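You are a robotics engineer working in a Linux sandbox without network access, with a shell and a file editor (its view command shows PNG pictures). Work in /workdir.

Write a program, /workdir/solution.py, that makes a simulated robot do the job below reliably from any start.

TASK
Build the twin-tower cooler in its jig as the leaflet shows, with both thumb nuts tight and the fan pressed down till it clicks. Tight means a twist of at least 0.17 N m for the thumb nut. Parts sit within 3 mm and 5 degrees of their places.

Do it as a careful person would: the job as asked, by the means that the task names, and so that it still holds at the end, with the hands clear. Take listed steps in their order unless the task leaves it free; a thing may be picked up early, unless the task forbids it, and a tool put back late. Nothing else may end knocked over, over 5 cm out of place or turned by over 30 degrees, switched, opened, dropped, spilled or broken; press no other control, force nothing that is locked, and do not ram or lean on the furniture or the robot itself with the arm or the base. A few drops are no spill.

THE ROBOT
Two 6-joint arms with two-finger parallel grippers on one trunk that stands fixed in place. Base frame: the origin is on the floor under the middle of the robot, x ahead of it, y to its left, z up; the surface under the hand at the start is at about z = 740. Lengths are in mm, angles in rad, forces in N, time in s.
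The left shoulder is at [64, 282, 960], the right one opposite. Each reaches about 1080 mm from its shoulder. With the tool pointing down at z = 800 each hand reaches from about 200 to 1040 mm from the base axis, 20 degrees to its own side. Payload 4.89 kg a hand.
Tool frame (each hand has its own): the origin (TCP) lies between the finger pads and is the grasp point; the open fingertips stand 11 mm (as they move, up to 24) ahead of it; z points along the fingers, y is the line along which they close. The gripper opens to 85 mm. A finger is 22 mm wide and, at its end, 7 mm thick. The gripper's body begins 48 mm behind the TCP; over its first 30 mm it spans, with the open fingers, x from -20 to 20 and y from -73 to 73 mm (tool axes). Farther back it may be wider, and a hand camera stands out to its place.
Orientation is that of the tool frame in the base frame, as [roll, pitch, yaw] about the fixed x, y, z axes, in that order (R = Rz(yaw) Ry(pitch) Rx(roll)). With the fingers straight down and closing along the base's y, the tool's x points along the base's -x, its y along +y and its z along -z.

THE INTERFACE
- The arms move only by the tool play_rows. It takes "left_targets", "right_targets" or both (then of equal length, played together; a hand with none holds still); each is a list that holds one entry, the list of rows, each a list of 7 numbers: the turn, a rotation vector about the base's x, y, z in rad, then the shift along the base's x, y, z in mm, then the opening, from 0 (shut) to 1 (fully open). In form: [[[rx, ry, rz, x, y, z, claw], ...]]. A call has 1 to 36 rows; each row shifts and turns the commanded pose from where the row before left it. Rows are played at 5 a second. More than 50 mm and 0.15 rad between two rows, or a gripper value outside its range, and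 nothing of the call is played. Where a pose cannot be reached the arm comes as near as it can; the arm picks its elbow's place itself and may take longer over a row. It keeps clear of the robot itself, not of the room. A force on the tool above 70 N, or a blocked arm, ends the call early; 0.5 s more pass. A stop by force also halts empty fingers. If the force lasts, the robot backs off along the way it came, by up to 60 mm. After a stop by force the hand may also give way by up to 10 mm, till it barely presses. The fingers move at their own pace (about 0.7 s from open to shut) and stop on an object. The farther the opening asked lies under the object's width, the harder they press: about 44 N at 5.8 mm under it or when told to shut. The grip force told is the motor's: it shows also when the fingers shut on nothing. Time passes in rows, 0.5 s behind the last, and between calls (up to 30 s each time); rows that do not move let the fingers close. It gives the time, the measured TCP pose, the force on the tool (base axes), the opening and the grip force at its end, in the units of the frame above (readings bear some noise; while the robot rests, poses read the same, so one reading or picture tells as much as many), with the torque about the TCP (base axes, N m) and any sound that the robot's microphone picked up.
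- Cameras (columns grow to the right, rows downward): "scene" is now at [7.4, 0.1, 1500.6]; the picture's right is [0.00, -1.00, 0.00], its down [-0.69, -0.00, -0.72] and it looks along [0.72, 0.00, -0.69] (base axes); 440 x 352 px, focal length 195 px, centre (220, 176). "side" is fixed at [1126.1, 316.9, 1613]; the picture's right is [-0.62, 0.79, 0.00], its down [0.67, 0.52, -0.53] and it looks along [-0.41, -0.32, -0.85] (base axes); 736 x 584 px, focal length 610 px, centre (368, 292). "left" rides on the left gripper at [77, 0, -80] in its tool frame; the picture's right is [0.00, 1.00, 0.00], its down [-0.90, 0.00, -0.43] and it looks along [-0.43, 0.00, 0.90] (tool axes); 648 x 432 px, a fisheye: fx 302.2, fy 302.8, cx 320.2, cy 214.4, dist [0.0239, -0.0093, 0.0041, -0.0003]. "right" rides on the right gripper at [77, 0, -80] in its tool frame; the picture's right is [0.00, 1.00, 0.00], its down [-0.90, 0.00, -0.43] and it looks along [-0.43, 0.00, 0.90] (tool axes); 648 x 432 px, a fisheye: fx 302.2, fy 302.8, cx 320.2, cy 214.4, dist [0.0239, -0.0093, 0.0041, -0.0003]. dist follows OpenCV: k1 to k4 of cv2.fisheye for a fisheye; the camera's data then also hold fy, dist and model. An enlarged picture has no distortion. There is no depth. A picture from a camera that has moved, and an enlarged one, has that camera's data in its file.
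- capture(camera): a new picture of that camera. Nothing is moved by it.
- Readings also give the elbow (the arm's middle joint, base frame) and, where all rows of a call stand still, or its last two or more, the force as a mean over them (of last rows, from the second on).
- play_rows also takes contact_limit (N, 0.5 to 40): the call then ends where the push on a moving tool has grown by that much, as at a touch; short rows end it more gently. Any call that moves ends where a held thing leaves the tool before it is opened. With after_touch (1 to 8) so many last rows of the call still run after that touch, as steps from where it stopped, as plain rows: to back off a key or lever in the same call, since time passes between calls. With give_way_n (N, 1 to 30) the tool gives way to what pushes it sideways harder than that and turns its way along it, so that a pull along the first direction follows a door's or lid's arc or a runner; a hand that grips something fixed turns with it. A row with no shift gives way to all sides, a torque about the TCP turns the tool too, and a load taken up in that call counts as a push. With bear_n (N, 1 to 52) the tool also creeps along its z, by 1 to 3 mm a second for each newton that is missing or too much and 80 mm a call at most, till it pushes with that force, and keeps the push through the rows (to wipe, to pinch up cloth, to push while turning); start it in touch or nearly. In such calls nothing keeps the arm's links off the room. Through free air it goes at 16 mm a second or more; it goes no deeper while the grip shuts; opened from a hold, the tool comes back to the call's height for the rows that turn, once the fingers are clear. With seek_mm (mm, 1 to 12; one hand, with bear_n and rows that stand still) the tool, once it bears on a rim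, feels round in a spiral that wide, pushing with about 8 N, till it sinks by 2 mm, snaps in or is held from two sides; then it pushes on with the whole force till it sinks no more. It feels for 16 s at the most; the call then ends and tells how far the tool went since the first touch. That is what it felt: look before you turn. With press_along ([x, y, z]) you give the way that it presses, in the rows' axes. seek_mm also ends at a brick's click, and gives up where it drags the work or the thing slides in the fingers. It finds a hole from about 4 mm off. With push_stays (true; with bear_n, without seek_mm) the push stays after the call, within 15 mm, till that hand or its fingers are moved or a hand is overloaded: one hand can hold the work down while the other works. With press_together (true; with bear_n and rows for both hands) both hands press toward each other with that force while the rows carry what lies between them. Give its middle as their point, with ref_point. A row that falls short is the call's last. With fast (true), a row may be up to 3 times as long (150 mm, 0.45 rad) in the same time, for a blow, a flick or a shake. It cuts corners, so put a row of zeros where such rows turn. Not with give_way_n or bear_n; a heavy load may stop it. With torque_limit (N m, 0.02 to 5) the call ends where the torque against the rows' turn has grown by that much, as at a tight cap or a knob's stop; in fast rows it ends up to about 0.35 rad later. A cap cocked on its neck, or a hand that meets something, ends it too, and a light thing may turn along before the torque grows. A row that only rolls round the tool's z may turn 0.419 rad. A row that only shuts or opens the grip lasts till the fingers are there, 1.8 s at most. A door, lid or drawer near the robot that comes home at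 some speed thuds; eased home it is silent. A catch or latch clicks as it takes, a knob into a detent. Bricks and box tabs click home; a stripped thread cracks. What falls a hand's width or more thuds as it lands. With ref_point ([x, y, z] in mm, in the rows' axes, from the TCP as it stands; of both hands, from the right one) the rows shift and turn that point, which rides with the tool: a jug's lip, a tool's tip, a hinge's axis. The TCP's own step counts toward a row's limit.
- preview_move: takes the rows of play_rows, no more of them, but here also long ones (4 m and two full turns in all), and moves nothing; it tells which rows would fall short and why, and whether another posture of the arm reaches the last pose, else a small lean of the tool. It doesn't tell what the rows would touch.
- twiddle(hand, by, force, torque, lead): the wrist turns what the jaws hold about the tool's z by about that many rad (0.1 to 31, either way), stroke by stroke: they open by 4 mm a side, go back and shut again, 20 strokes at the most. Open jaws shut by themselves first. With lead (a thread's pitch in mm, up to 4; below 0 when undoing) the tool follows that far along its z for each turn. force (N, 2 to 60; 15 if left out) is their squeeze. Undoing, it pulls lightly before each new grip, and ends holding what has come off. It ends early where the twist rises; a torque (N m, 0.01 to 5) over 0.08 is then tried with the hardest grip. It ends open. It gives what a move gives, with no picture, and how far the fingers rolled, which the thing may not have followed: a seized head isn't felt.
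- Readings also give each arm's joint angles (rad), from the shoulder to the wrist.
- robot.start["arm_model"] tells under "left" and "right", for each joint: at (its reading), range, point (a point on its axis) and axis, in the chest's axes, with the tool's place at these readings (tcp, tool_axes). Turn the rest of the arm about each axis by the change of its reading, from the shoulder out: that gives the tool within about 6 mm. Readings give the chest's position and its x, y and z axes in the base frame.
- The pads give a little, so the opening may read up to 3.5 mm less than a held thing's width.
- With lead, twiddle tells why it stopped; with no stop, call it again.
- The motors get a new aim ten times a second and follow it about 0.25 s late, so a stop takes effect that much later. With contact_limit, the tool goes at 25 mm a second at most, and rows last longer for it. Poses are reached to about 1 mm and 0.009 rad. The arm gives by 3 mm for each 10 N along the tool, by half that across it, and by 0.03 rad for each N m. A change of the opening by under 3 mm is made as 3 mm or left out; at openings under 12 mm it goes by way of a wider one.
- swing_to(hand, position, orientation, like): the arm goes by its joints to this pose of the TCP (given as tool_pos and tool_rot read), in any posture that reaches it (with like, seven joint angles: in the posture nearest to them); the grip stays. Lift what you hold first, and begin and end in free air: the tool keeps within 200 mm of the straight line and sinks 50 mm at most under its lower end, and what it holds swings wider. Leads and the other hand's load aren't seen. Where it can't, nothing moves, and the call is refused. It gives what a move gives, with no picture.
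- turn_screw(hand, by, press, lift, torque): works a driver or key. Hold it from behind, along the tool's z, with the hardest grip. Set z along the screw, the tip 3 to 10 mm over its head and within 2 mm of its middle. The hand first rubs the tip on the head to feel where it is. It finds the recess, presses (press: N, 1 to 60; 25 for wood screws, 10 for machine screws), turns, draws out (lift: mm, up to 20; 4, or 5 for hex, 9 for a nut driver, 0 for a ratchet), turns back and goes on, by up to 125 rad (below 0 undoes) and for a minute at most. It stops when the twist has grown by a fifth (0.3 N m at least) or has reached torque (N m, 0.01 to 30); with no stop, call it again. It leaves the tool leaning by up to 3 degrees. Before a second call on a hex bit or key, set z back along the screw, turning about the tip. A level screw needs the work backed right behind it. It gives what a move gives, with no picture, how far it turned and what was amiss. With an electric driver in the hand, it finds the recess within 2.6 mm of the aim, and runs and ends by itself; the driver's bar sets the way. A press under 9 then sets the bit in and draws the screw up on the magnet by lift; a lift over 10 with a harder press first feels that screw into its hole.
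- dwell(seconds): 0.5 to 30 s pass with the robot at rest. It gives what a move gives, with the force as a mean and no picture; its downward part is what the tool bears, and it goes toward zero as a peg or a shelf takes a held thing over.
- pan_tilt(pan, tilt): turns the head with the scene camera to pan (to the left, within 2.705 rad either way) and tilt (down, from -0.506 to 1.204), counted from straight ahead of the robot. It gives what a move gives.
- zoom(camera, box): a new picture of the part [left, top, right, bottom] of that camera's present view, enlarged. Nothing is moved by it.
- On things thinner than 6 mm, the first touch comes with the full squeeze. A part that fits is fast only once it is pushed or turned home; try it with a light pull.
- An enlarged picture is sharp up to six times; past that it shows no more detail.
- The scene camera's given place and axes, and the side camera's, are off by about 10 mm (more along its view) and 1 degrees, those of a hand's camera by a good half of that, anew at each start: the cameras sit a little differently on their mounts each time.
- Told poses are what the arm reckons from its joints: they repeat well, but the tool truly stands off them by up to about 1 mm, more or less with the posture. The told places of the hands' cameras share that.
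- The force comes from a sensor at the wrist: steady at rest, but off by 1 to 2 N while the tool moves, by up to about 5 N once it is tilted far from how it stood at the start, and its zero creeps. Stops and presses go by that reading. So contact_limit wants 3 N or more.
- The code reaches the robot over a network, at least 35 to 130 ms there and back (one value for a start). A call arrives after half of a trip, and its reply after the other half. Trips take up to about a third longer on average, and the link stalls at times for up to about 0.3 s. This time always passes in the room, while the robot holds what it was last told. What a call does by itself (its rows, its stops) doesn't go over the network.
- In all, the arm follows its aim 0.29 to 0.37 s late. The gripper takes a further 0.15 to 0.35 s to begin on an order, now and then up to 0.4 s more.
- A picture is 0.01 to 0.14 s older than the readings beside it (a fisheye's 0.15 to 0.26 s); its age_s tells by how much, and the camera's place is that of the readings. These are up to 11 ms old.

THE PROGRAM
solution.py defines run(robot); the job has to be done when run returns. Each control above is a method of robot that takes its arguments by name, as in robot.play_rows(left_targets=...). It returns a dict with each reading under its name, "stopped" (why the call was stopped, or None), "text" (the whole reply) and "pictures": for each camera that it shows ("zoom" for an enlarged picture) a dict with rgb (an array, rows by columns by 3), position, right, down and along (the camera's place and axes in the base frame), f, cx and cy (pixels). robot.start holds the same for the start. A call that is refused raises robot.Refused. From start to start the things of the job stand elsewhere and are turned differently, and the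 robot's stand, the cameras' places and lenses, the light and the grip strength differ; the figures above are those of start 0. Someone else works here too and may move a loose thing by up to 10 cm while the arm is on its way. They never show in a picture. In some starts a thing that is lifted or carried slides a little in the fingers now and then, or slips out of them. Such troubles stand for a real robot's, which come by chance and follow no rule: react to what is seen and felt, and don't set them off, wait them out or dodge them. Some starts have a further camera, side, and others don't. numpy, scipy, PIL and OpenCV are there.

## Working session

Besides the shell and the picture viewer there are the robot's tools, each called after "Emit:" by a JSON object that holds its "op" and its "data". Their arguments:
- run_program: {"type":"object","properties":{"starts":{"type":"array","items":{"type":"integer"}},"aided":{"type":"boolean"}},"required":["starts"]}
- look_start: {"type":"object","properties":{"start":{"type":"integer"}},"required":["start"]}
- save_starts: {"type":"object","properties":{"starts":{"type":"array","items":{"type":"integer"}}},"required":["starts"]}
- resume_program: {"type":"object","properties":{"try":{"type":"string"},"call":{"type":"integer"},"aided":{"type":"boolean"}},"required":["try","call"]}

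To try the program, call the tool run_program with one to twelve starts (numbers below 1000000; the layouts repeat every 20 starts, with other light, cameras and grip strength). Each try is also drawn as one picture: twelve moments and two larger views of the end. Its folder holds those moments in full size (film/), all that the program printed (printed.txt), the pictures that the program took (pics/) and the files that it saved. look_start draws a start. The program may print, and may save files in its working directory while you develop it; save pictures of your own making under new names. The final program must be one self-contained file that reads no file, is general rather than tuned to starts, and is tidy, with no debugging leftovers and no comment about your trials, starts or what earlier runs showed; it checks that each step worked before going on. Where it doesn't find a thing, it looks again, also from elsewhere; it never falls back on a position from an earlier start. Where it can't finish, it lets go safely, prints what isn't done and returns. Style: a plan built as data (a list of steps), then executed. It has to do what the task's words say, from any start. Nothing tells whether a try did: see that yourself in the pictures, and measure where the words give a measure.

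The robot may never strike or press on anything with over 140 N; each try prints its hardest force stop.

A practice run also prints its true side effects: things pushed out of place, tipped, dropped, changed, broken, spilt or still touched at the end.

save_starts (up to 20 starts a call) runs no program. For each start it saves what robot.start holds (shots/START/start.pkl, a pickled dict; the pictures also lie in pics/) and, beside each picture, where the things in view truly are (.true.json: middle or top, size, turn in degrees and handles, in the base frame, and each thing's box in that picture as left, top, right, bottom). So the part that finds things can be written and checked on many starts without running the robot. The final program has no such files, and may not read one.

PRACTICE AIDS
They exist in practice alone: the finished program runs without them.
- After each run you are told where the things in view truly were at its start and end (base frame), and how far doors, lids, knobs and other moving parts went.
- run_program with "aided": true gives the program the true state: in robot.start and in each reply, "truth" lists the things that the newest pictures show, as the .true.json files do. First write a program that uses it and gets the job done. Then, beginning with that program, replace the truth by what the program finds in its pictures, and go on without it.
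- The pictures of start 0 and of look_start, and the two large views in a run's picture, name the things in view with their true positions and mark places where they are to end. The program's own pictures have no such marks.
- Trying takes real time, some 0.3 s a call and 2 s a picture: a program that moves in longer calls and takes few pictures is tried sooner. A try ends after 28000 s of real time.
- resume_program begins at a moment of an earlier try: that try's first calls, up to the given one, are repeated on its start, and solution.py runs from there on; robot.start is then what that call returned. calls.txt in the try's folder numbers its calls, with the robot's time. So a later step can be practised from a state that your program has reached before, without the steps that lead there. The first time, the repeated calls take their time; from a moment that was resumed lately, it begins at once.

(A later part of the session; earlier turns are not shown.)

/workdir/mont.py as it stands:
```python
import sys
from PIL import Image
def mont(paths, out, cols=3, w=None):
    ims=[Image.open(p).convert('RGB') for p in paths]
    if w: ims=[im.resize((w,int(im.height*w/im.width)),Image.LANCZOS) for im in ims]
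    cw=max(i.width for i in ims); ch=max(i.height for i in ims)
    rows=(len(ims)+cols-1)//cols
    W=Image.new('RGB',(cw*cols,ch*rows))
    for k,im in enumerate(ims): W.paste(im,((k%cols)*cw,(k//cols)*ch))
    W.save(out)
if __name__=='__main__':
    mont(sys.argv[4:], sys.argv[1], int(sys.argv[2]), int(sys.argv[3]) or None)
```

Emit:
{"op": "run_program", "data": {"starts": [121,127]}}

```text
start 121: the program ran to its end; ended at 1156 s after 499 calls; force stops 0; side effects: none; picture: runs/016_start121/film.png
truly, at the start (base frame, mm): grooved base middle [486.0, 369.0, 754.0], turned 1.0 degrees; clamp block middle [532.0, 116.0, 750.0], turned -83.0 degrees; u-shaped heat pipe middle [650.0, 421.0, 801.0], turned -98.0 degrees; u-shaped heat pipe middle [716.0, 412.0, 801.0], turned -98.0 degrees; fin pack middle [854.0, -143.0, 755.0], turned -143.0 degrees; fin pack middle [515.0, 2.0, 755.0], turned -108.0 degrees; fin pack middle [733.0, -87.0, 755.0], turned 113.0 degrees; fin pack middle [740.0, -174.0, 755.0], turned -88.0 degrees; tower cover middle [650.0, -225.0, 747.0], turned -129.0 degrees; tower cover middle [527.0, -142.0, 747.0], turned -32.0 degrees; thumb nut middle [610.0, -57.0, 751.0], turned 179.0 degrees; thumb nut middle [498.0, 221.0, 751.0], turned 42.0 degrees; tower fan middle [762.0, 118.0, 766.0], turned -16.0 degrees; pipe holder middle [694.0, 415.0, 760.0], turned -98.0 degrees; fan rest middle [560.0, 365.0, 753.0], turned -90.0 degrees; cooler leaflet middle [960.0, 139.0, 873.0], turned -86.0 degrees
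truly, at the end (base frame, mm): grooved base middle [680.0, 151.0, 768.0], turned 88.0 degrees; clamp block middle [680.0, 151.0, 773.0], turned 88.0 degrees; u-shaped heat pipe middle [691.0, 147.0, 812.0], turned -90.0 degrees; u-shaped heat pipe middle [669.0, 147.0, 812.0], turned -90.0 degrees; fin pack middle [854.0, -143.0, 755.0], turned -143.0 degrees; fin pack middle [681.0, 193.0, 810.0], turned -92.0 degrees; fin pack middle [680.0, 101.0, 810.0], turned 90.0 degrees; fin pack middle [755.0, -161.0, 755.0], turned -35.0 degrees; tower cover middle [650.0, -225.0, 747.0], turned -129.0 degrees; tower cover middle [527.0, -142.0, 747.0], turned -32.0 degrees; thumb nut middle [713.0, 148.0, 783.0], turned -113.0 degrees; thumb nut middle [647.0, 150.0, 784.0], turned 111.0 degrees; tower fan middle [547.0, 503.0, 759.0], turned 180.0 degrees; fan rest middle [560.0, 365.0, 753.0], turned -90.0 degrees; pipe holder middle [694.0, 415.0, 760.0], turned -98.0 degrees
Setback: the fin pack does not go in
Setback: the left arm did not get there (None)
Setback: the left arm did not get there (stopped in row 5 (left hand): the held thing left the tool; the commanded pose is now the measured one)
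Setback: the right arm did not get there (None)
Setback: the right arm did not get there (None)
Setback: the right arm did not get there (None)
Not done: mount fin pack
Not done: mount fin pack
Not done: mount tower cover
Not done: mount tower cover
Not done: mount fan
Not done: press fan

start 127: the program ran to its end; ended at 725 s after 439 calls; force stops 0; side effects: none; picture: runs/016_start127/film.png
truly, at the start (base frame, mm): grooved base middle [504.0, 232.0, 754.0], turned 152.0 degrees; clamp block middle [414.0, 207.0, 750.0], turned 27.0 degrees; u-shaped heat pipe middle [656.0, 361.0, 801.0], turned -116.0 degrees; u-shaped heat pipe middle [716.0, 332.0, 801.0], turned -116.0 degrees; fin pack middle [456.0, -11.0, 755.0], turned -131.0 degrees; fin pack middle [657.0, -90.0, 755.0], turned 62.0 degrees; fin pack middle [544.0, -155.0, 755.0], turned 47.0 degrees; fin pack middle [646.0, -216.0, 755.0], turned -40.0 degrees; tower cover middle [740.0, -68.0, 747.0], turned -175.0 degrees; tower cover middle [442.0, 85.0, 747.0], turned -91.0 degrees; thumb nut middle [734.0, 76.0, 751.0], turned -144.0 degrees; thumb nut middle [746.0, -144.0, 751.0], turned 121.0 degrees; tower fan middle [446.0, 367.0, 760.0], turned -178.0 degrees; fan rest middle [537.0, 371.0, 753.0], turned -103.0 degrees; pipe holder middle [696.0, 342.0, 760.0], turned -116.0 degrees; cooler leaflet middle [920.0, 86.0, 873.0], turned -83.0 degrees
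truly, at the end (base frame, mm): grooved base middle [630.0, 100.0, 764.0], turned -90.0 degrees; clamp block middle [631.0, 101.0, 777.0], turned 90.0 degrees; u-shaped heat pipe middle [640.0, 104.0, 814.0], turned -90.0 degrees; u-shaped heat pipe middle [619.0, 106.0, 815.0], turned -90.0 degrees; fin pack middle [456.0, -11.0, 755.0], turned -131.0 degrees; fin pack middle [657.0, -90.0, 755.0], turned 62.0 degrees; fin pack middle [544.0, -155.0, 755.0], turned 47.0 degrees; fin pack middle [646.0, -216.0, 755.0], turned -40.0 degrees; tower cover middle [740.0, -68.0, 747.0], turned -175.0 degrees; tower cover middle [442.0, 85.0, 747.0], turned -91.0 degrees; thumb nut middle [733.0, 76.0, 751.0], turned -145.0 degrees; thumb nut middle [746.0, -144.0, 751.0], turned 121.0 degrees; tower fan middle [446.0, 367.0, 760.0], turned -178.0 degrees; fan rest middle [537.0, 371.0, 753.0], turned -103.0 degrees; pipe holder middle [696.0, 342.0, 760.0], turned -116.0 degrees
Setback: the thumb nut does not go in
Setback: the left arm did not get there (None)
Setback: the left arm did not get there (None)
Setback: the thumb nut does not go in
Setback: the left arm did not get there (None)
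Setback: the left arm did not get there (None)
Not done: mount thumb nut
Not done: run down thumb nut
Not done: mount thumb nut
Not done: run down thumb nut
Not done: tighten thumb nut
Not done: tighten thumb nut
Not done: mount fin pack
Not done: mount fin pack
Not done: mount fin pack
Not done: mount fin pack
Not done: mount tower cover
Not done: mount tower cover
Not done: mount fan
Not done: press fan
```

```bash
cd /workdir && sed -n '/> mount grooved/,/> mount thumb/p' runs/016_start127/log.txt | cut -c1-200 | grep -v "play n=[12] " | head -90
```

```text
> mount grooved base
  plan grooved base left w72 from [504.66 232.84 767.33] [  0.     0.   -28.37] to [630.37 100.55 777.7 ] [-0.    0.   89.93] final=True 0.4s
> pick grooved base
  [75.5] l play n=11  -> [504.2 232.3 828.1] [ -0.3  -0.  -28.3] F[1.  0.3 0.3] M0.01 w82.5 g0.0  
    fit pick grooved base q=0.75 moved [-0.4  -0.49  0.05] [-0.53 -0.64 -0.13]
    pic 2
  [77.0] l play n=3  -> [503.9 232.4 812. ] [ -0.1  -0.5 -28.3] F[0.  0.3 1.3] M0.02 w82.5 g0.1  
  [79.7] l play n=9 {'contact_limit': 8.0} -> [504.  232.4 766.7] [ -0.5  -1.  -28.8] F[ 0.6 -0.3  1.1] M0.04 w82.5 g0.0  
  [84.2] l play n=3 {'contact_limit': 15} -> [503.5 232.5 781.5] [ -0.5  -1.  -28.8] F[ 0.4  0.3 -2.5] M0.0 w71.5 g44.3  
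> insert grooved base
  [89.0] l play n=20  -> [631.4 101.2 802.2] [-0.3 -0.1 90.1] F[ 0.1  0.4 -1.9] M0.03 w71.5 g45.3  
    fit line_up grooved base q=0.73 moved [-0.33  0.23  0.96] [ 0.03 -0.09  0.33]
    pic 3
    fit line_up jig q=0.77 moved [-0.34 -0.47  0.38] [0.12 0.09 0.01]
  [90.7] l play n=4  -> [630.9  99.4 793.5] [ 0.5  0.1 89.6] F[ 0.2  0.4 -2.3] M0.03 w71.5 g45.0  
  [92.9] l play n=7 {'contact_limit': 8.0} -> [630.2 100.1 777.2] [-0.1 -0.1 89.6] F[-0.4  0.   3.2] M0.02 w71.5 g45.5  
  [97.7] l play n=6  -> [629.9 100.  819.9] [-0.1 -0.1 89.6] F[ 0.7 -0.1 -0.1] M0.0 w82.7 g0.1  
    fit inspect asm q=0.76 moved [-0.26 -0.4   0.11] [0.13 0.07 0.04]
    fit inspect grooved base q=0.73 moved [-0.39  0.08  0.44] [ 0.63 -0.05  0.1 ]
    pic 4
> mount heat pipe
  plan heat pipe left w8 from [695.87 291.55 842.23] [ -0.43  -0.53 -25.53] to [619.31  54.57 850.14] [ 0.    0.   -0.07] final=True 0.3s
> pick heat pipe
  [103.0] l play n=19  -> [695.9 292.1 902.1] [ -0.3  -0.8 -25.5] F[ 0.7 -0.5  0.5] M0.0 w18.0 g0.1  
    fit pick heat pipe q=0.62 moved [-0.33  0.43  0.41] [ 0.21  0.39 -0.64]
    pic 5
  [104.5] l play n=3  -> [694.9 291.9 887.4] [ -0.   -0.1 -26.1] F[-0.3 -0.3  0.8] M0.02 w18.0 g0.2  
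  [107.1] l play n=9 {'contact_limit': 8.0} -> [696.3 292.3 842.8] [ -0.4  -0.2 -26.1] F[-0.1  0.4  0.7] M0.02 w18.0 g0.0  
  [112.3] l play n=9 {'contact_limit': 15} -> [696.  292.3 887.8] [ -0.6   0.1 -26.1] F[ 0.2  0.1 -0.3] M0.0 w7.9 g45.9  
> insert heat pipe
  [115.3] l play n=11  -> [619.   54.5 904.6] [-0.   0.1 -0. ] F[0.4 0.3 0.1] M0.01 w7.9 g45.3  
    fit line_up heat pipe q=0.68 moved [0.1  0.21 1.02] [ 0.41 -0.88  1.02]
    pic 6
    fit line_up asm q=0.69 moved [-0.04  0.26  0.2 ] [ 0.    0.   -0.03]
  [117.0] l play n=4  -> [619.2  54.5 896.6] [-0.1  0.6 -1. ] F[0.5 0.  0.5] M0.01 w7.9 g45.6  
  [121.1] l play n=17 {'contact_limit': 8.0} -> [619.4  53.9 850. ] [-0.3  1.1 -1.3] F[-0.7 -0.8  5.6] M0.09 w7.9 g45.5  
  [126.0] l play n=6  -> [619.8  55.1 892.5] [-0.7  1.  -1.4] F[ 0.3 -0.3 -0.1] M0.0 w18.5 g0.0  
    fit inspect asm q=0.71 moved [-0.06  0.26  0.3 ] [ 0.03 -0.   -0.04]
    fit inspect heat pipe q=0.70 moved [-0.28 -0.53  0.11] [ 0.18 -0.57  0.31]
    pic 7
> mount heat pipe
  plan heat pipe left w8 from [636.31 319.67 843.32] [ -0.64  -0.55 -25.57] to [641.31  54.54 850.14] [ 0.    0.   -0.07] final=True 0.1s
> pick heat pipe
  [129.5] l play n=11  -> [636.4 320.4 903.4] [ -0.4  -0.4 -25.5] F[ 0.  -0.1  1.1] M0.03 w18.5 g0.0  
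    fit pick heat pipe q=0.73 moved [-0.34  0.72 -0.27] [ 0.3  -0.01  0.05]
    pic 8
  [131.0] l play n=3  -> [635.3 320.4 887.7] [ -0.3  -0.3 -25.5] F[1.  0.  0.9] M0.03 w18.5 g0.0  
  [133.5] l play n=9 {'contact_limit': 8.0} -> [636.2 320.3 842.2] [ -0.3  -0.5 -25.5] F[ 0.8 -0.2  0.8] M0.03 w18.5 g0.0  
  [138.5] l play n=9 {'contact_limit': 15} -> [636.  320.2 887.4] [ -0.2  -0.9 -25.5] F[ 0.   0.1 -1.2] M0.0 w7.9 g45.8  
> insert heat pipe
  [141.9] l play n=13  -> [642.   54.3 905.5] [-0.5  0.1 -0.3] F[0.9 0.5 1. ] M0.03 w7.9 g45.5  
    fit line_up heat pipe q=0.64 moved [-0.03  0.57  1.02] [ 0.12 -0.09 -0.05]
    pic 9
    fit line_up asm q=0.71 moved [-0.4   0.15  0.5 ] [ 0.06 -0.18 -0.06]
  [143.7] l play n=4  -> [641.1  54.5 896.1] [0.  0.1 0.2] F[-0.2 -0.4 -0.2] M0.04 w7.9 g45.3  
  [147.8] l play n=17 {'contact_limit': 8.0} -> [641.   54.3 849.9] [-0.  -0.1 -0.3] F[ 0.1 -0.3  4.1] M0.04 w7.9 g45.7  
  [152.0] l play n=5  -> [640.5  54.2 893.9] [-0.  -0.1 -0.3] F[ 0.2 -0.3 -0.5] M0.01 w18.5 g0.1  
    fit inspect asm q=0.71 moved [-0.26  0.15  0.22] [ 0.05 -0.13 -0.01]
    fit inspect heat pipe q=0.67 moved [ 1.05 -0.52 -0.17] [-0.53  1.21  0.07]
    pic 10
> mount clamp block
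  plan clamp block left w8 from [414.66 208.62 775.41] [-0.    0.   27.13] to [630.37 100.55 795.64] [-0.    0.   89.93] final=True 0.4s
> pick clamp block
  [156.2] l play n=12  -> [414.  208.7 835.3] [ 0.1 -0.3 27.2] F[0.6 0.5 1.2] M0.04 w18.5 g0.0  
    fit pick clamp block q=0.80 moved [-0.5  -0.61  0.09] [-0.01 -0.25 -0.02]
    pic 11
  [157.6] l play n=3  -> [414.1 208.4 820.6] [-0.3 -0.1 27.2] F[ 0.5 -0.5  0.6] M0.02 w18.5 g0.1  
  [160.4] l play n=10 {'contact_limit': 8.0} -> [413.9 208.5 775.5] [ 0.2 -0.  27.2] F[0.2 0.  0.1] M0.03 w18.5 g0.0  
  [164.2] l play n=3 {'contact_limit': 15} -> [414.9 208.4 790.6] [ 0.2 -0.  27.2] F[ 0.5 -0.2 -0.6] M0.0 w7.9 g45.5  
> insert clamp block
  [168.5] l play n=17  -> [629.4 100.  831.6] [ 0.2 -0.5 89.5] F[ 0.2 -0.2 -0.2] M0.02 w7.9 g45.7  
    fit line_up clamp block q=0.77 moved [-0.65 -0.84  0.32] [ 0.44 -0.44 -0.09]
    pic 12
    fit line_up asm q=0.67 moved [-0.65 -0.59  0.1 ] [ 0.19 -0.26 -0.02]
  [170.3] l play n=4  -> [630.8 101.2 823.9] [-0.2  0.7 90.3] F[-0.2  0.7 -0.3] M0.04 w7.9 g45.6  
  [173.2] l play n=11 {'contact_limit': 8.0} -> [631.1 101.2 795.4] [-0.1 -0.1 90.3] F[-1.4  1.2  5.1] M0.04 w7.9 g45.8  
  [178.0] l play n=6  -> [630.5 101.3 837.6] [-0.1 -0.1 90.3] F[ 0.3  0.1 -0.2] M-0.02 w17.6 g0.1  
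    fit inspect asm q=0.64 moved [ 0.04 -0.66  0.29] [0.25 0.28 0.04]
    fit inspect clamp block q=0.81 moved [0.32 0.24 0.36] [ 0.06 -0.09  0.42]
    pic 13
> mount thumb nut
```

```bash
cd /workdir && ls runs/016_start127/v0*.jpg | head -16 | xargs python mont.py m.png 4 420; ls runs/016_start127/v0*.jpg | head -16 | xargs -n1 basename | tr '\n' ' '
```

```text
v002_pick_grooved_base.jpg v003_line_up_grooved_base.jpg v004_inspect_grooved_base.jpg v005_pick_heat_pipe.jpg v006_line_up_heat_pipe.jpg v007_inspect_heat_pipe.jpg v008_pick_heat_pipe.jpg v009_line_up_heat_pipe.jpg v010_inspect_heat_pipe.jpg v011_pick_clamp_block.jpg v012_line_up_clamp_block.jpg v013_inspect_clamp_block.jpg v014_pick_thumb_nut.jpg v015_line_up_thumb_nut.jpg v016_line_up_thumb_nut.jpg v017_line_up_thumb_nut.jpg 
```

View /workdir/m.png

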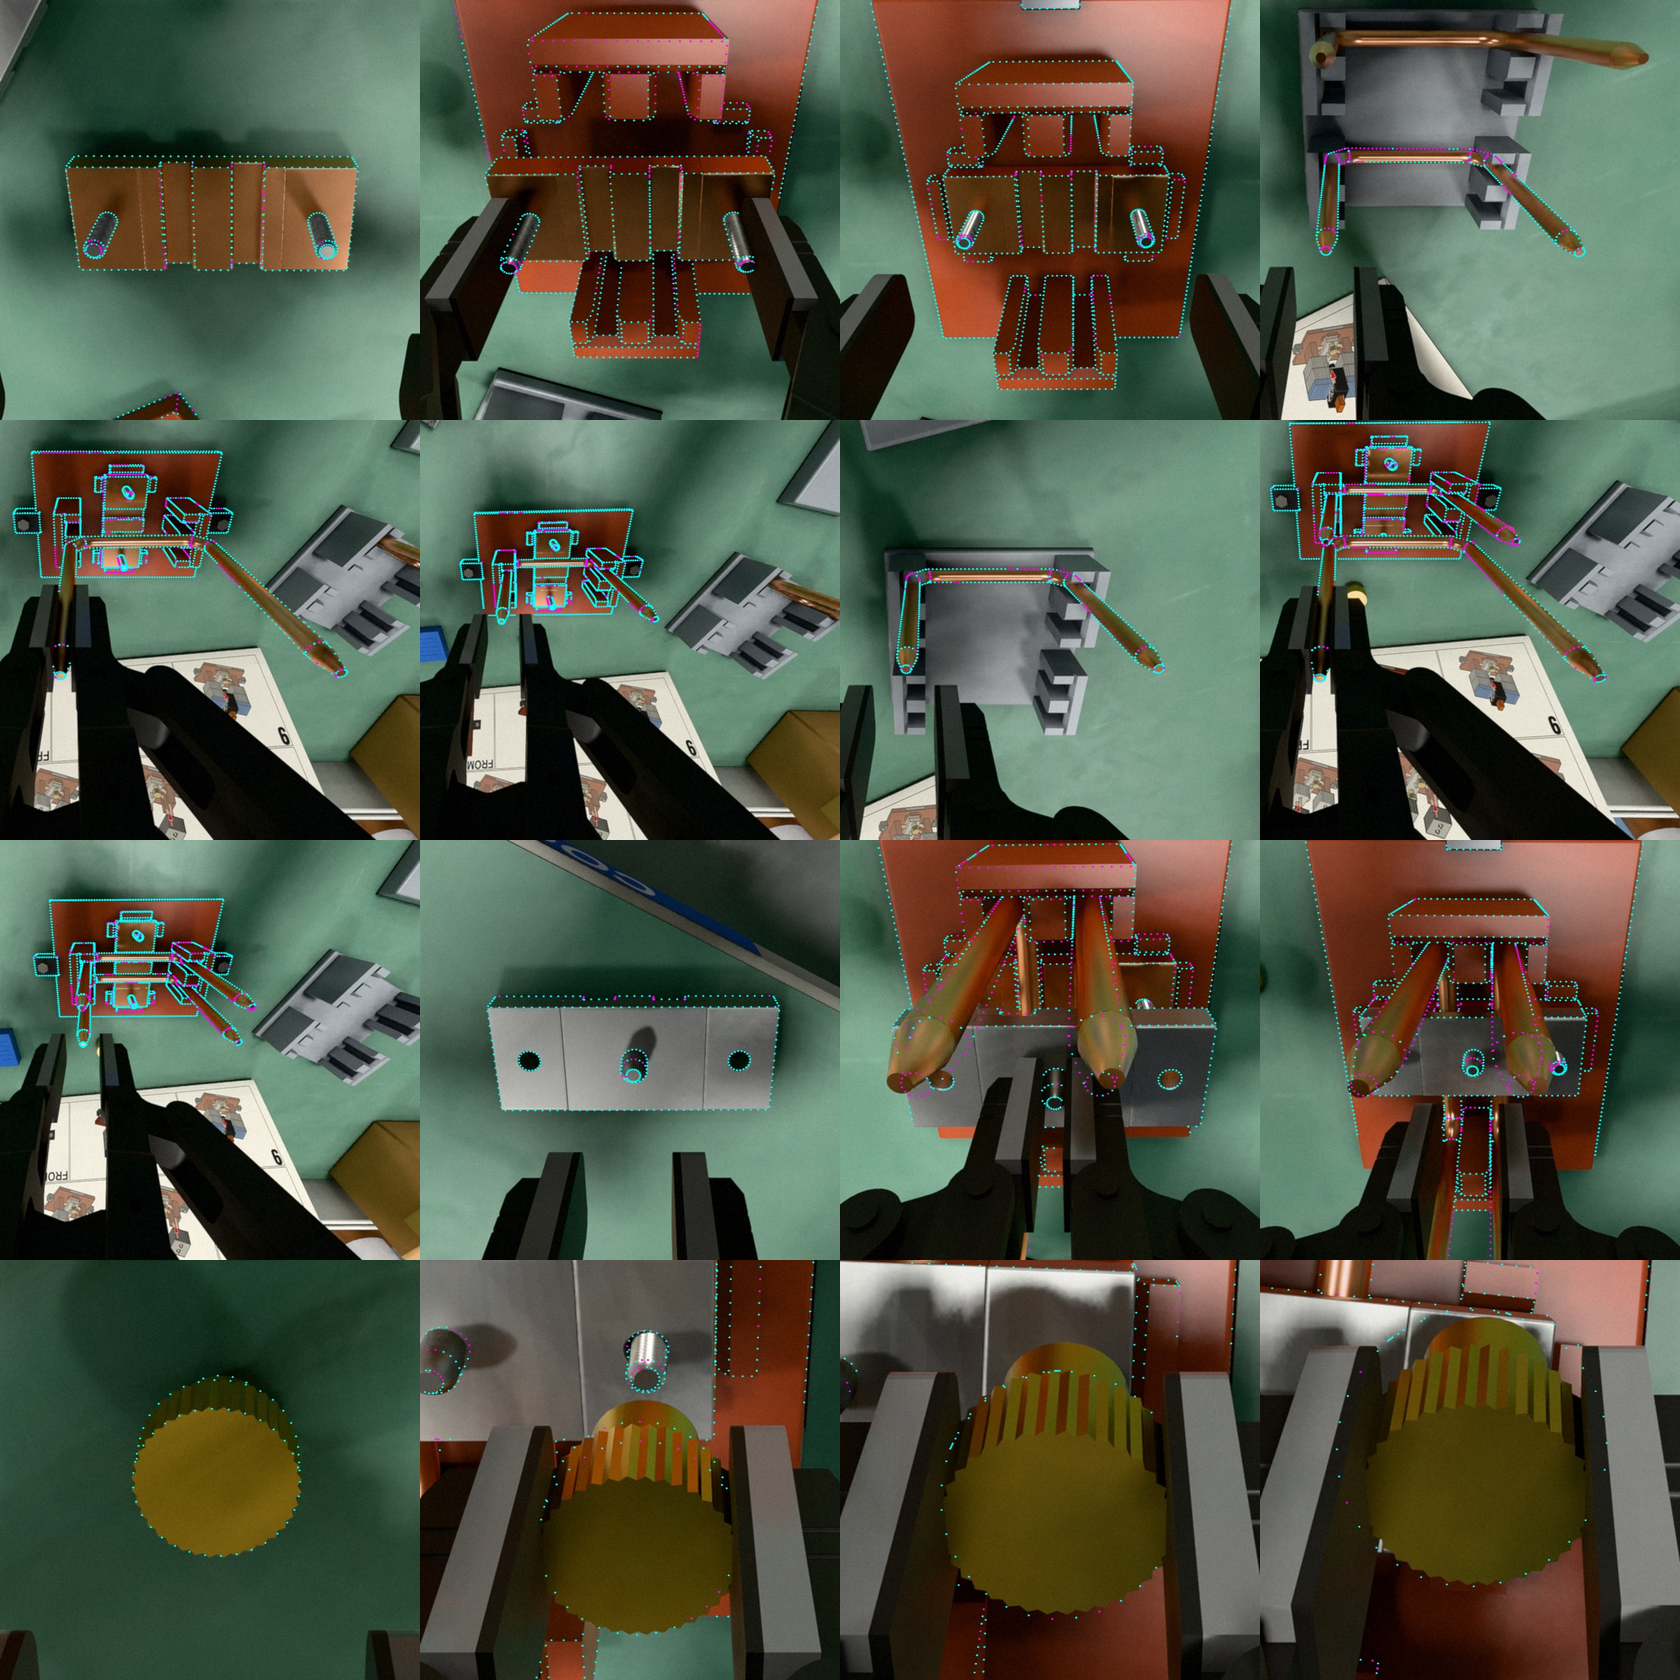

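```bash
cd /workdir && ls && wc -l src/* dev/* && cat src/a_geom.py src/b_models.py
```

```text
__pycache__
ana0.py
dev
m.png
m2.png
mk.sh
mont.py
pics
runs
shots
solution.py
src
start0
    210 src/a_geom.py
    105 src/b_models.py
    147 src/c_vision.py
    186 src/d_search.py
    128 src/e_arm.py
     90 src/f_plan.py
    376 src/g_job.py
     26 dev/a1.py
      1 dev/cal.pkl
      2 dev/cal2.pkl
     27 dev/col.py
   7012 dev/col2.pkl
     36 dev/col2.py
     26 dev/dbg.py
     38 dev/dbg2.py
     67 dev/exp1.py
     11 dev/lf.py
     34 dev/lib0.py
     19 dev/m1.py
     15 dev/m2.py
     23 dev/m3.py
     29 dev/m4.py
     67 dev/meas.py
     21 dev/run1.py
     18 dev/run2.py
     10 dev/run3.py
     19 dev/run4.py
     36 dev/sv.py
     20 dev/t1.py
     12 dev/t2.py
     12 dev/t3.py
     16 dev/t4.py
     11 dev/t5.py
     12 dev/t6.py
     16 dev/t7.py
   8878 total
import collections
import dataclasses
import functools
import itertools
import operator

import cv2
import numpy as np
from scipy.spatial import ConvexHull
from scipy.spatial.transform import Rotation

# ---------------------------------------------------------------- poses (4 x 4, mm and rad)

TABLE = 740.0
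HANDS = ('left', 'right')
CAMERA_PLACE = np.array([77.0, 0.0, -80.0])
STRETCH = 800.0


def frame(pos=(0, 0, 0), rot=None):
    T = np.eye(4)
    T[:3, 3] = pos
    if rot is not None:
        T[:3, :3] = rot
    return T


def shift(x=0.0, y=0.0, z=0.0):
    return frame((x, y, z))


def turn(x=0.0, y=0.0, z=0.0):
    """The turn by a rotation vector."""
    return frame(rot=cv2.Rodrigues(np.array([x, y, z], float))[0])


def inv(T):
    return frame(-T[:3, :3].T @ T[:3, 3], T[:3, :3].T)


def apply(T, points):
    return np.asarray(points, float) @ T[:3, :3].T + T[:3, 3]


def turn_between(A, B):
    """Rotation vector, in base axes, that takes the orientation of A to that of B."""
    return Rotation.from_matrix(B[:3, :3] @ A[:3, :3].T).as_rotvec()


def angle_between(A, B):
    return np.linalg.norm(turn_between(A, B))


def distance(A, B):
    return np.linalg.norm(A[:3, 3] - B[:3, 3])


def heading(T):
    return np.arctan2(T[1, 0], T[0, 0])


def unit(v):
    return v / np.maximum(np.linalg.norm(v, axis=-1, keepdims=True), 1e-9)


def wrap(angle):
    return (angle + np.pi) % (2 * np.pi) - np.pi


DOWN = turn(y=np.pi)


# ---------------------------------------------------------------- shapes made of convex solids

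class Solid:
    """Convex hull of points, as bounding planes and edges."""

    def __init__(self, points, colour=None):
        self.points, self.colour = np.array(points, float), colour
        hull = ConvexHull(self.points)
        self.planes = np.unique(hull.equations.round(5), axis=0)
        self.low, self.high, self.middle = self.points.min(0), self.points.max(0), self.points.mean(0)
        self.radius = np.linalg.norm(self.points - self.middle, axis=1).max()
        self.edges = []
        for i, corners in enumerate(hull.simplices):
            for k, j in enumerate(hull.neighbors[i]):
                n1, n2 = hull.equations[i, :3], hull.equations[j, :3]
                if i < j and n1 @ n2 < 0.9999:
                    self.edges.append((*self.points[np.delete(corners, k)], n1, n2))

    def depth(self, points):
        """How far points lie outside; below zero inside."""
        return (points @ self.planes[:, :3].T + self.planes[:, 3]).max(-1)

    def entry(self, starts, rays, grow):
        """Share of each ray after which it enters the solid; infinite where it misses."""
        room = grow - starts @ self.planes[:, :3].T - self.planes[:, 3]
        rate = rays @ self.planes[:, :3].T
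        t = room / np.where(np.abs(rate) < 1e-9, 1e-9, rate)
        enter = np.where(rate <= -1e-9, t, 0).max(1).clip(0)
        leave = np.where(rate > -1e-9, t, 1).min(1).clip(None, 1)
        return np.where(enter < leave, enter, np.inf)


def corners(x, y, z):
    return list(itertools.product(*(np.atleast_1d(v) for v in (x, y, z))))


def box(x, y, z, colour=None):
    return Solid(corners(x, y, z), colour)


def circle(middle, radius, axis=(0, 0, 1), sides=20):
    axis = unit(np.array(axis, float))
    u = unit(np.cross(axis, (0, 1, 0) if abs(axis[1]) < 0.9 else (1, 0, 0)))
    a = np.arange(sides)[:, None] * 2 * np.pi / sides
    return np.array(middle) + 1.006 * radius * (np.cos(a) * u + np.sin(a) * np.cross(axis, u))


def rod(x, y, profile, colour=None, sides=20):
    """Upright turned solid; the profile lists (height, radius)."""
    return Solid(np.vstack([circle((x, y, z), r, sides=sides) for z, r in profile]), colour)


def ring(middle, radius, normal=(0, 0, 1)):
    """A circle drawn on a face, such as a hole's rim."""
    points = circle(middle, radius, normal, 20 if radius < 10 else 48)
    return [line(a, b, normal) for a, b in zip(points, np.roll(points, 1, 0))]


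def line(a, b, normal=(0, 0, 1)):
    return tuple(np.array(v, float) for v in (a, b, normal, normal))


def mirrored(solids, x=True, y=True):
    signs = corners([1, -1] if x else 1, [1, -1] if y else 1, 1)
    return [Solid(s.points * sign, s.colour) for s in solids for sign in signs]


class Shape:
    """A thing's solids, with sample points along those of its edges that can show in a picture."""

    def __init__(self, solids, marks=(), spacing=2.5):
        self.solids, self.marks = solids, list(marks)
        self.points = np.vstack([s.points for s in solids])
        self.middle = (self.points.min(0) + self.points.max(0)) / 2
        self.radius = np.linalg.norm(self.points - self.middle, axis=1).max()
        rows = []
        for a, b, n1, n2 in [e for s in solids for e in s.edges] + self.marks:
            length = np.linalg.norm(b - a)
            count = int(np.ceil(length / spacing))
            crease = n1 @ n2 < 0.85 or n1 @ n2 > 0.9999
            rows += [[*(a + (b - a) * (k + 0.5) / count), *unit(b - a), *n1, *n2, crease, length / count / spacing]
                     for k in range(count)]
        rows = np.array(rows)
        at, n1, n2 = rows[:, 0:3], rows[:, 6:9], rows[:, 9:12]
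        dot = (n1 * n2).sum(1, keepdims=True)
        past1, past2 = unit(n2 - dot * n1), unit(n1 - dot * n2)
        flush1 = self.inside(at + 0.3 * past1 - 0.05 * n1) & ~self.inside(at + 0.3 * past1 + 0.05 * n1)
        flush2 = self.inside(at + 0.3 * past2 - 0.05 * n2) & ~self.inside(at + 0.3 * past2 + 0.05 * n2)
        seam = (flush1 | flush2) & (dot[:, 0] < 0.9999)
        rows = rows[~seam]
        self.at, self.along, self.n1, self.n2 = np.split(rows[:, :12], 4, axis=1)
        self.crease, self.weight = rows[:, 12] > 0, rows[:, 13]

    def depth(self, points):
        return np.min([s.depth(points) for s in self.solids], axis=0)

    def inside(self, points):
        return self.depth(points) < 0

    def entries(self, starts, rays, grow=0.0):
        """For each solid and ray, the share of the ray after which it enters."""
        out = np.full((len(self.solids), len(starts)), np.inf)
        for i, solid in enumerate(self.solids):
            near = np.linalg.norm(np.cross(solid.middle - starts, unit(rays)), axis=1) < solid.radius + 2 * abs(grow)
            if near.any():
                out[i, near] = solid.entry(starts[near], rays[near], grow)
        return out

    def hides(self, points, eye, grow):
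        return np.isfinite(self.entries(points, eye - points, grow)).any(0)

    def gap(self, points, far):
        """Least distance of the points from the shape, or `far` if that is less."""
        points = points[np.linalg.norm(points - self.middle, axis=1) < self.radius + far]
        for solid in self.solids if len(points) else ():
            near = ((points > solid.low - far) & (points < solid.high + far)).all(1)
            if near.any():
                far = min(far, solid.depth(points[near]).min())
            if far < 0:
                break
        return far


def joined(posed):
    """One shape from several, each given with its pose."""
    return Shape([Solid(apply(T, s.points), s.colour) for shape, T in posed for s in shape.solids],
                 [(*apply(T, m[:2]), *np.array(m[2:]) @ T[:3, :3].T) for shape, T in posed for m in shape.marks])


def clearance(shape, T, others, far):
    """Least gap between a posed shape and other posed shapes, or `far` if that is less."""
    for other, U in others:
        if far >= 0 and np.linalg.norm(apply(T, shape.middle) - apply(U, other.middle)) < shape.radius + other.radius + far:
            far = other.gap(apply(inv(U) @ T, shape.at), far)
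            far = shape.gap(apply(inv(T) @ U, other.at), far) if far >= 0 else far
    return far


# ---------------------------------------------------------------- the things; origin under their middle

def slotted_posts(y, foot, top, colour):
    """Two facing posts, each a back wall and three teeth, that guide the legs of two pipes."""
    across = (y - 23, y + 23)
    solids = [Solid(corners((50.8, 59.1), across, (foot, top - 3)) + corners((53.1, 59.1), across, top), colour)]
    for low, high in ((-23, -15.4), (-6.6, 6.6), (15.4, 23)):
        narrow = (y + low + 1.8 * (low > -23), y + high - 1.8 * (high < 23))
        solids.append(Solid(corners((39, 50.8), (y + low, y + high), (foot, top - 3)) + corners((39, 50.8), narrow, top), colour))
    return mirrored(solids, y=False)


def grooved_plate(floor, grooved, ridge, colour):
    """Plate of the base or the clamp, with two grooves from height `grooved` to `ridge`."""
    return [box((-18, 18), (-44, 44), (floor, grooved), colour),
            *(box((-18, 18), y, (grooved, ridge), colour) for y in ((-44, -16), (-6, 6), (16, 44)))]


def pin(foot, colour):
    return rod(0, 0, [(foot, 4), (foot + 7, 4), (foot + 10, 2.1)], colour)


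def bent_tube(path, radius, colour):
    """Mitred tube along a path in the x-z plane."""
    path = np.array(path, float)
    ways = unit(np.diff(path, axis=0))
    a = np.arange(16)[:, None] * np.pi / 8
    hoops = [at + 1.01 * radius * (np.cos(a) * np.cross(u + v, (0, 1, 0)) / (1 + u @ v) + np.sin(a) * (0, 1, 0))
             for at, u, v in zip(path, [ways[0], *ways], [*ways, ways[-1]])]
    return [Solid(np.vstack(pair), colour) for pair in zip(hoops, hoops[1:])]


class Kind:
    """A sort of thing.

    `pinches` lists (point, closing axis, width), `turns` tells how many yaws look alike, and `downs`
    lists the directions in the thing that can point down when it lies on a level surface.
    """

    def __init__(self, name, shape, pinches=(), turns=2, downs=((0, 0, -1),)):
        self.name, self.shape, self.pinches = name, shape, pinches
        self.alike = [turn(z=2 * np.pi * k / turns) for k in range(turns)]
        self.colours = sorted({s.colour for s in shape.solids} - {None})
        self.rests = [self.levelled(frame(rot=Rotation.align_vectors([(0, 0, -1)], [down])[0].as_matrix())) for down in downs]

    def levelled(self, T, level=0.0):
        """The pose, moved up or down till the thing's lowest point is at that level."""
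        return shift(z=level - apply(T, self.shape.points)[:, 2].min()) @ T


X, Y, Z = np.eye(3)
JIG = Kind('jig', Shape([
    box((-79.8, 79.8), (-61.9, 61.9), (0, 10), 'red'), *slotted_posts(0, 10, 54, 'red'),
    *mirrored([Solid(corners((18.6, 26), (30, 42), (10, 12.8)) + corners((20.9, 26), (30, 42), 16), 'red')]),
    *mirrored([Solid(corners((-14, 14), (44.6, 52), (10, 12.8)) + corners((-14, 14), (46.9, 52), 16), 'red')], x=False),
    *mirrored([box((76.5, 100), (-9.8, 9.8), (0, 13.6))], y=False)]))
BASE = Kind('grooved base', Shape([
    *grooved_plate(0, 5.5, 10, 'copper'), *mirrored([rod(0, 33, [(10, 3), (28.2, 3), (29, 2.2)])], x=False)]),
    [((0, 0, 20), Y, 72), ((0, 0, 5), X, 36)], downs=[-Z, X, (19, 0, 15)])
PIPE = Kind('heat pipe', Shape([
    *bent_tube([(-46, 0, 98.6), (-46, 0, 12.7), (-37.3, 0, 4), (37.3, 0, 4), (46, 0, 12.7), (46, 0, 98.6)], 4, 'copper'),
    *mirrored([rod(46, 0, [(98.6, 4), (108, 1.8)], 'copper', 16)], y=False)]),
    [((x, 0, 82), X, 8) for x in (-46, 46)], downs=[Y])
CLAMP = Kind('clamp block', Shape(
    [*grooved_plate(10, 3, 0, 'pale'), pin(10, 'pale')], ring((0, 33, 10), 3.4) + ring((0, -33, 10), 3.4)),
    [((0, 0, 14), Y, 8), ((0, 0, 14), X, 8), ((0, 0, 5), X, 36)], downs=[-Z, X, (10, 0, 16)])
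NUT = Kind('thumb nut', Shape([rod(0, 0, [(0, 7.5), (12, 7.5)], 'brass'), rod(0, 0, [(12, 11.8), (22, 11.8)], 'brass', 32)]),
           [((0, 0, 17), turn(z=a)[:3, 1], 23.6) for a in np.arange(6) * np.pi / 6], 24, [-Z, X, Z])
PACK = Kind('fin pack', Shape(
    [box((-25, 25), (-27.6, 27.6), (0, 30), 'fins')], ring((0, 11, 30), 5) + ring((0, -11, 30), 5)),
    [((0, 0, 18), Y, 56), ((0, 0, 18), X, 50)], downs=[-Z, X, Y])
COVER = Kind('tower cover', Shape([box((-25, 25), (-28, 28), (0, 14), 'blue')]),
             [((0, 0, 8), Y, 56), ((0, 0, 8), X, 50)], downs=[-Z, X, Y])
FAN = Kind('fan', Shape(
    [box((-18.8, 18.8), (-29.7, 29.7), (24.3, 83.7), 'black'), rod(0, 0, [(0, 10), (24.3, 10)], 'black'),
     box((-6.6, 6.6), (-12.6, 12.6), (83.7, 105.6), 'orange')], ring((18.9, 0, 54), 27.7, X) + ring((-18.9, 0, 54), 27.7, -X)),
    [((0, 0, 95), Y, 26), ((0, 0, 54), Y, 60)], downs=[X, -Z, Y])
HOLDER = Kind('pipe holder', Shape([
    box((-64, 64), (-58, 58), (0, 8), 'pale'), *slotted_posts(33, 8, 40, 'pale'), *slotted_posts(-33, 8, 40, 'pale')]))
REST = Kind('fan rest', Shape([box((-36, 36), (-36, 36), (0, 16), 'pale'), pin(16, 'pale')]), turns=4)
LEAFLET = Kind('leaflet', Shape([Solid(corners((-210, 210), (-96.5, 96.5), 0) + corners((-210, 210), 38.5, 265), 'print')], spacing=6), turns=1)


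def fingertip(width):
    """How far the fingertips stand ahead of the TCP at an opening."""
    return np.sqrt(57.15 ** 2 - (width / 2 - 5.3) ** 2) - 32.5


@functools.lru_cache(None)
def jaws(width):
    """The fingers and the palm at an opening, in the tool frame."""
    y, tip, pivot = width / 2, fingertip(width), -64 - 0.26 * width
    knuckle = corners((-13.5, 13.5), (y + 5, y + 31), tip - 45)
    finger = [box((-11, 11), (y, y + 7.5), (tip - 37.5, tip)),
              Solid(corners((-7, 7), (y + 7.5, y + 14), tip - 6) + knuckle),
              Solid(knuckle + corners((-19.5, 19.5), (y + 1, y + 14), tip - 46) + corners((-19.5, 19.5), (8, 20), -85)
                    + corners((-13.5, 13.5), 63 + 0.05 * width, (pivot - 6, pivot + 6)))]
    return Shape([*mirrored(finger, x=False), box((-20, 20), (-20, 20), (-101, -48))], spacing=4)


WRIST = Shape([box((-20, 20), (-42, 42), (-110, -80)), box((-56, -37), (-16, 16), (-120, -82)), box((38, 98), (-14, 14), (-118, -82)),
               rod(0, 0, [(-101, 38), (-190, 42)], sides=8)], spacing=6)
JIG_ROOM = Shape([box((-80, 80), (-68, 68), (0, 150))], spacing=6)
```

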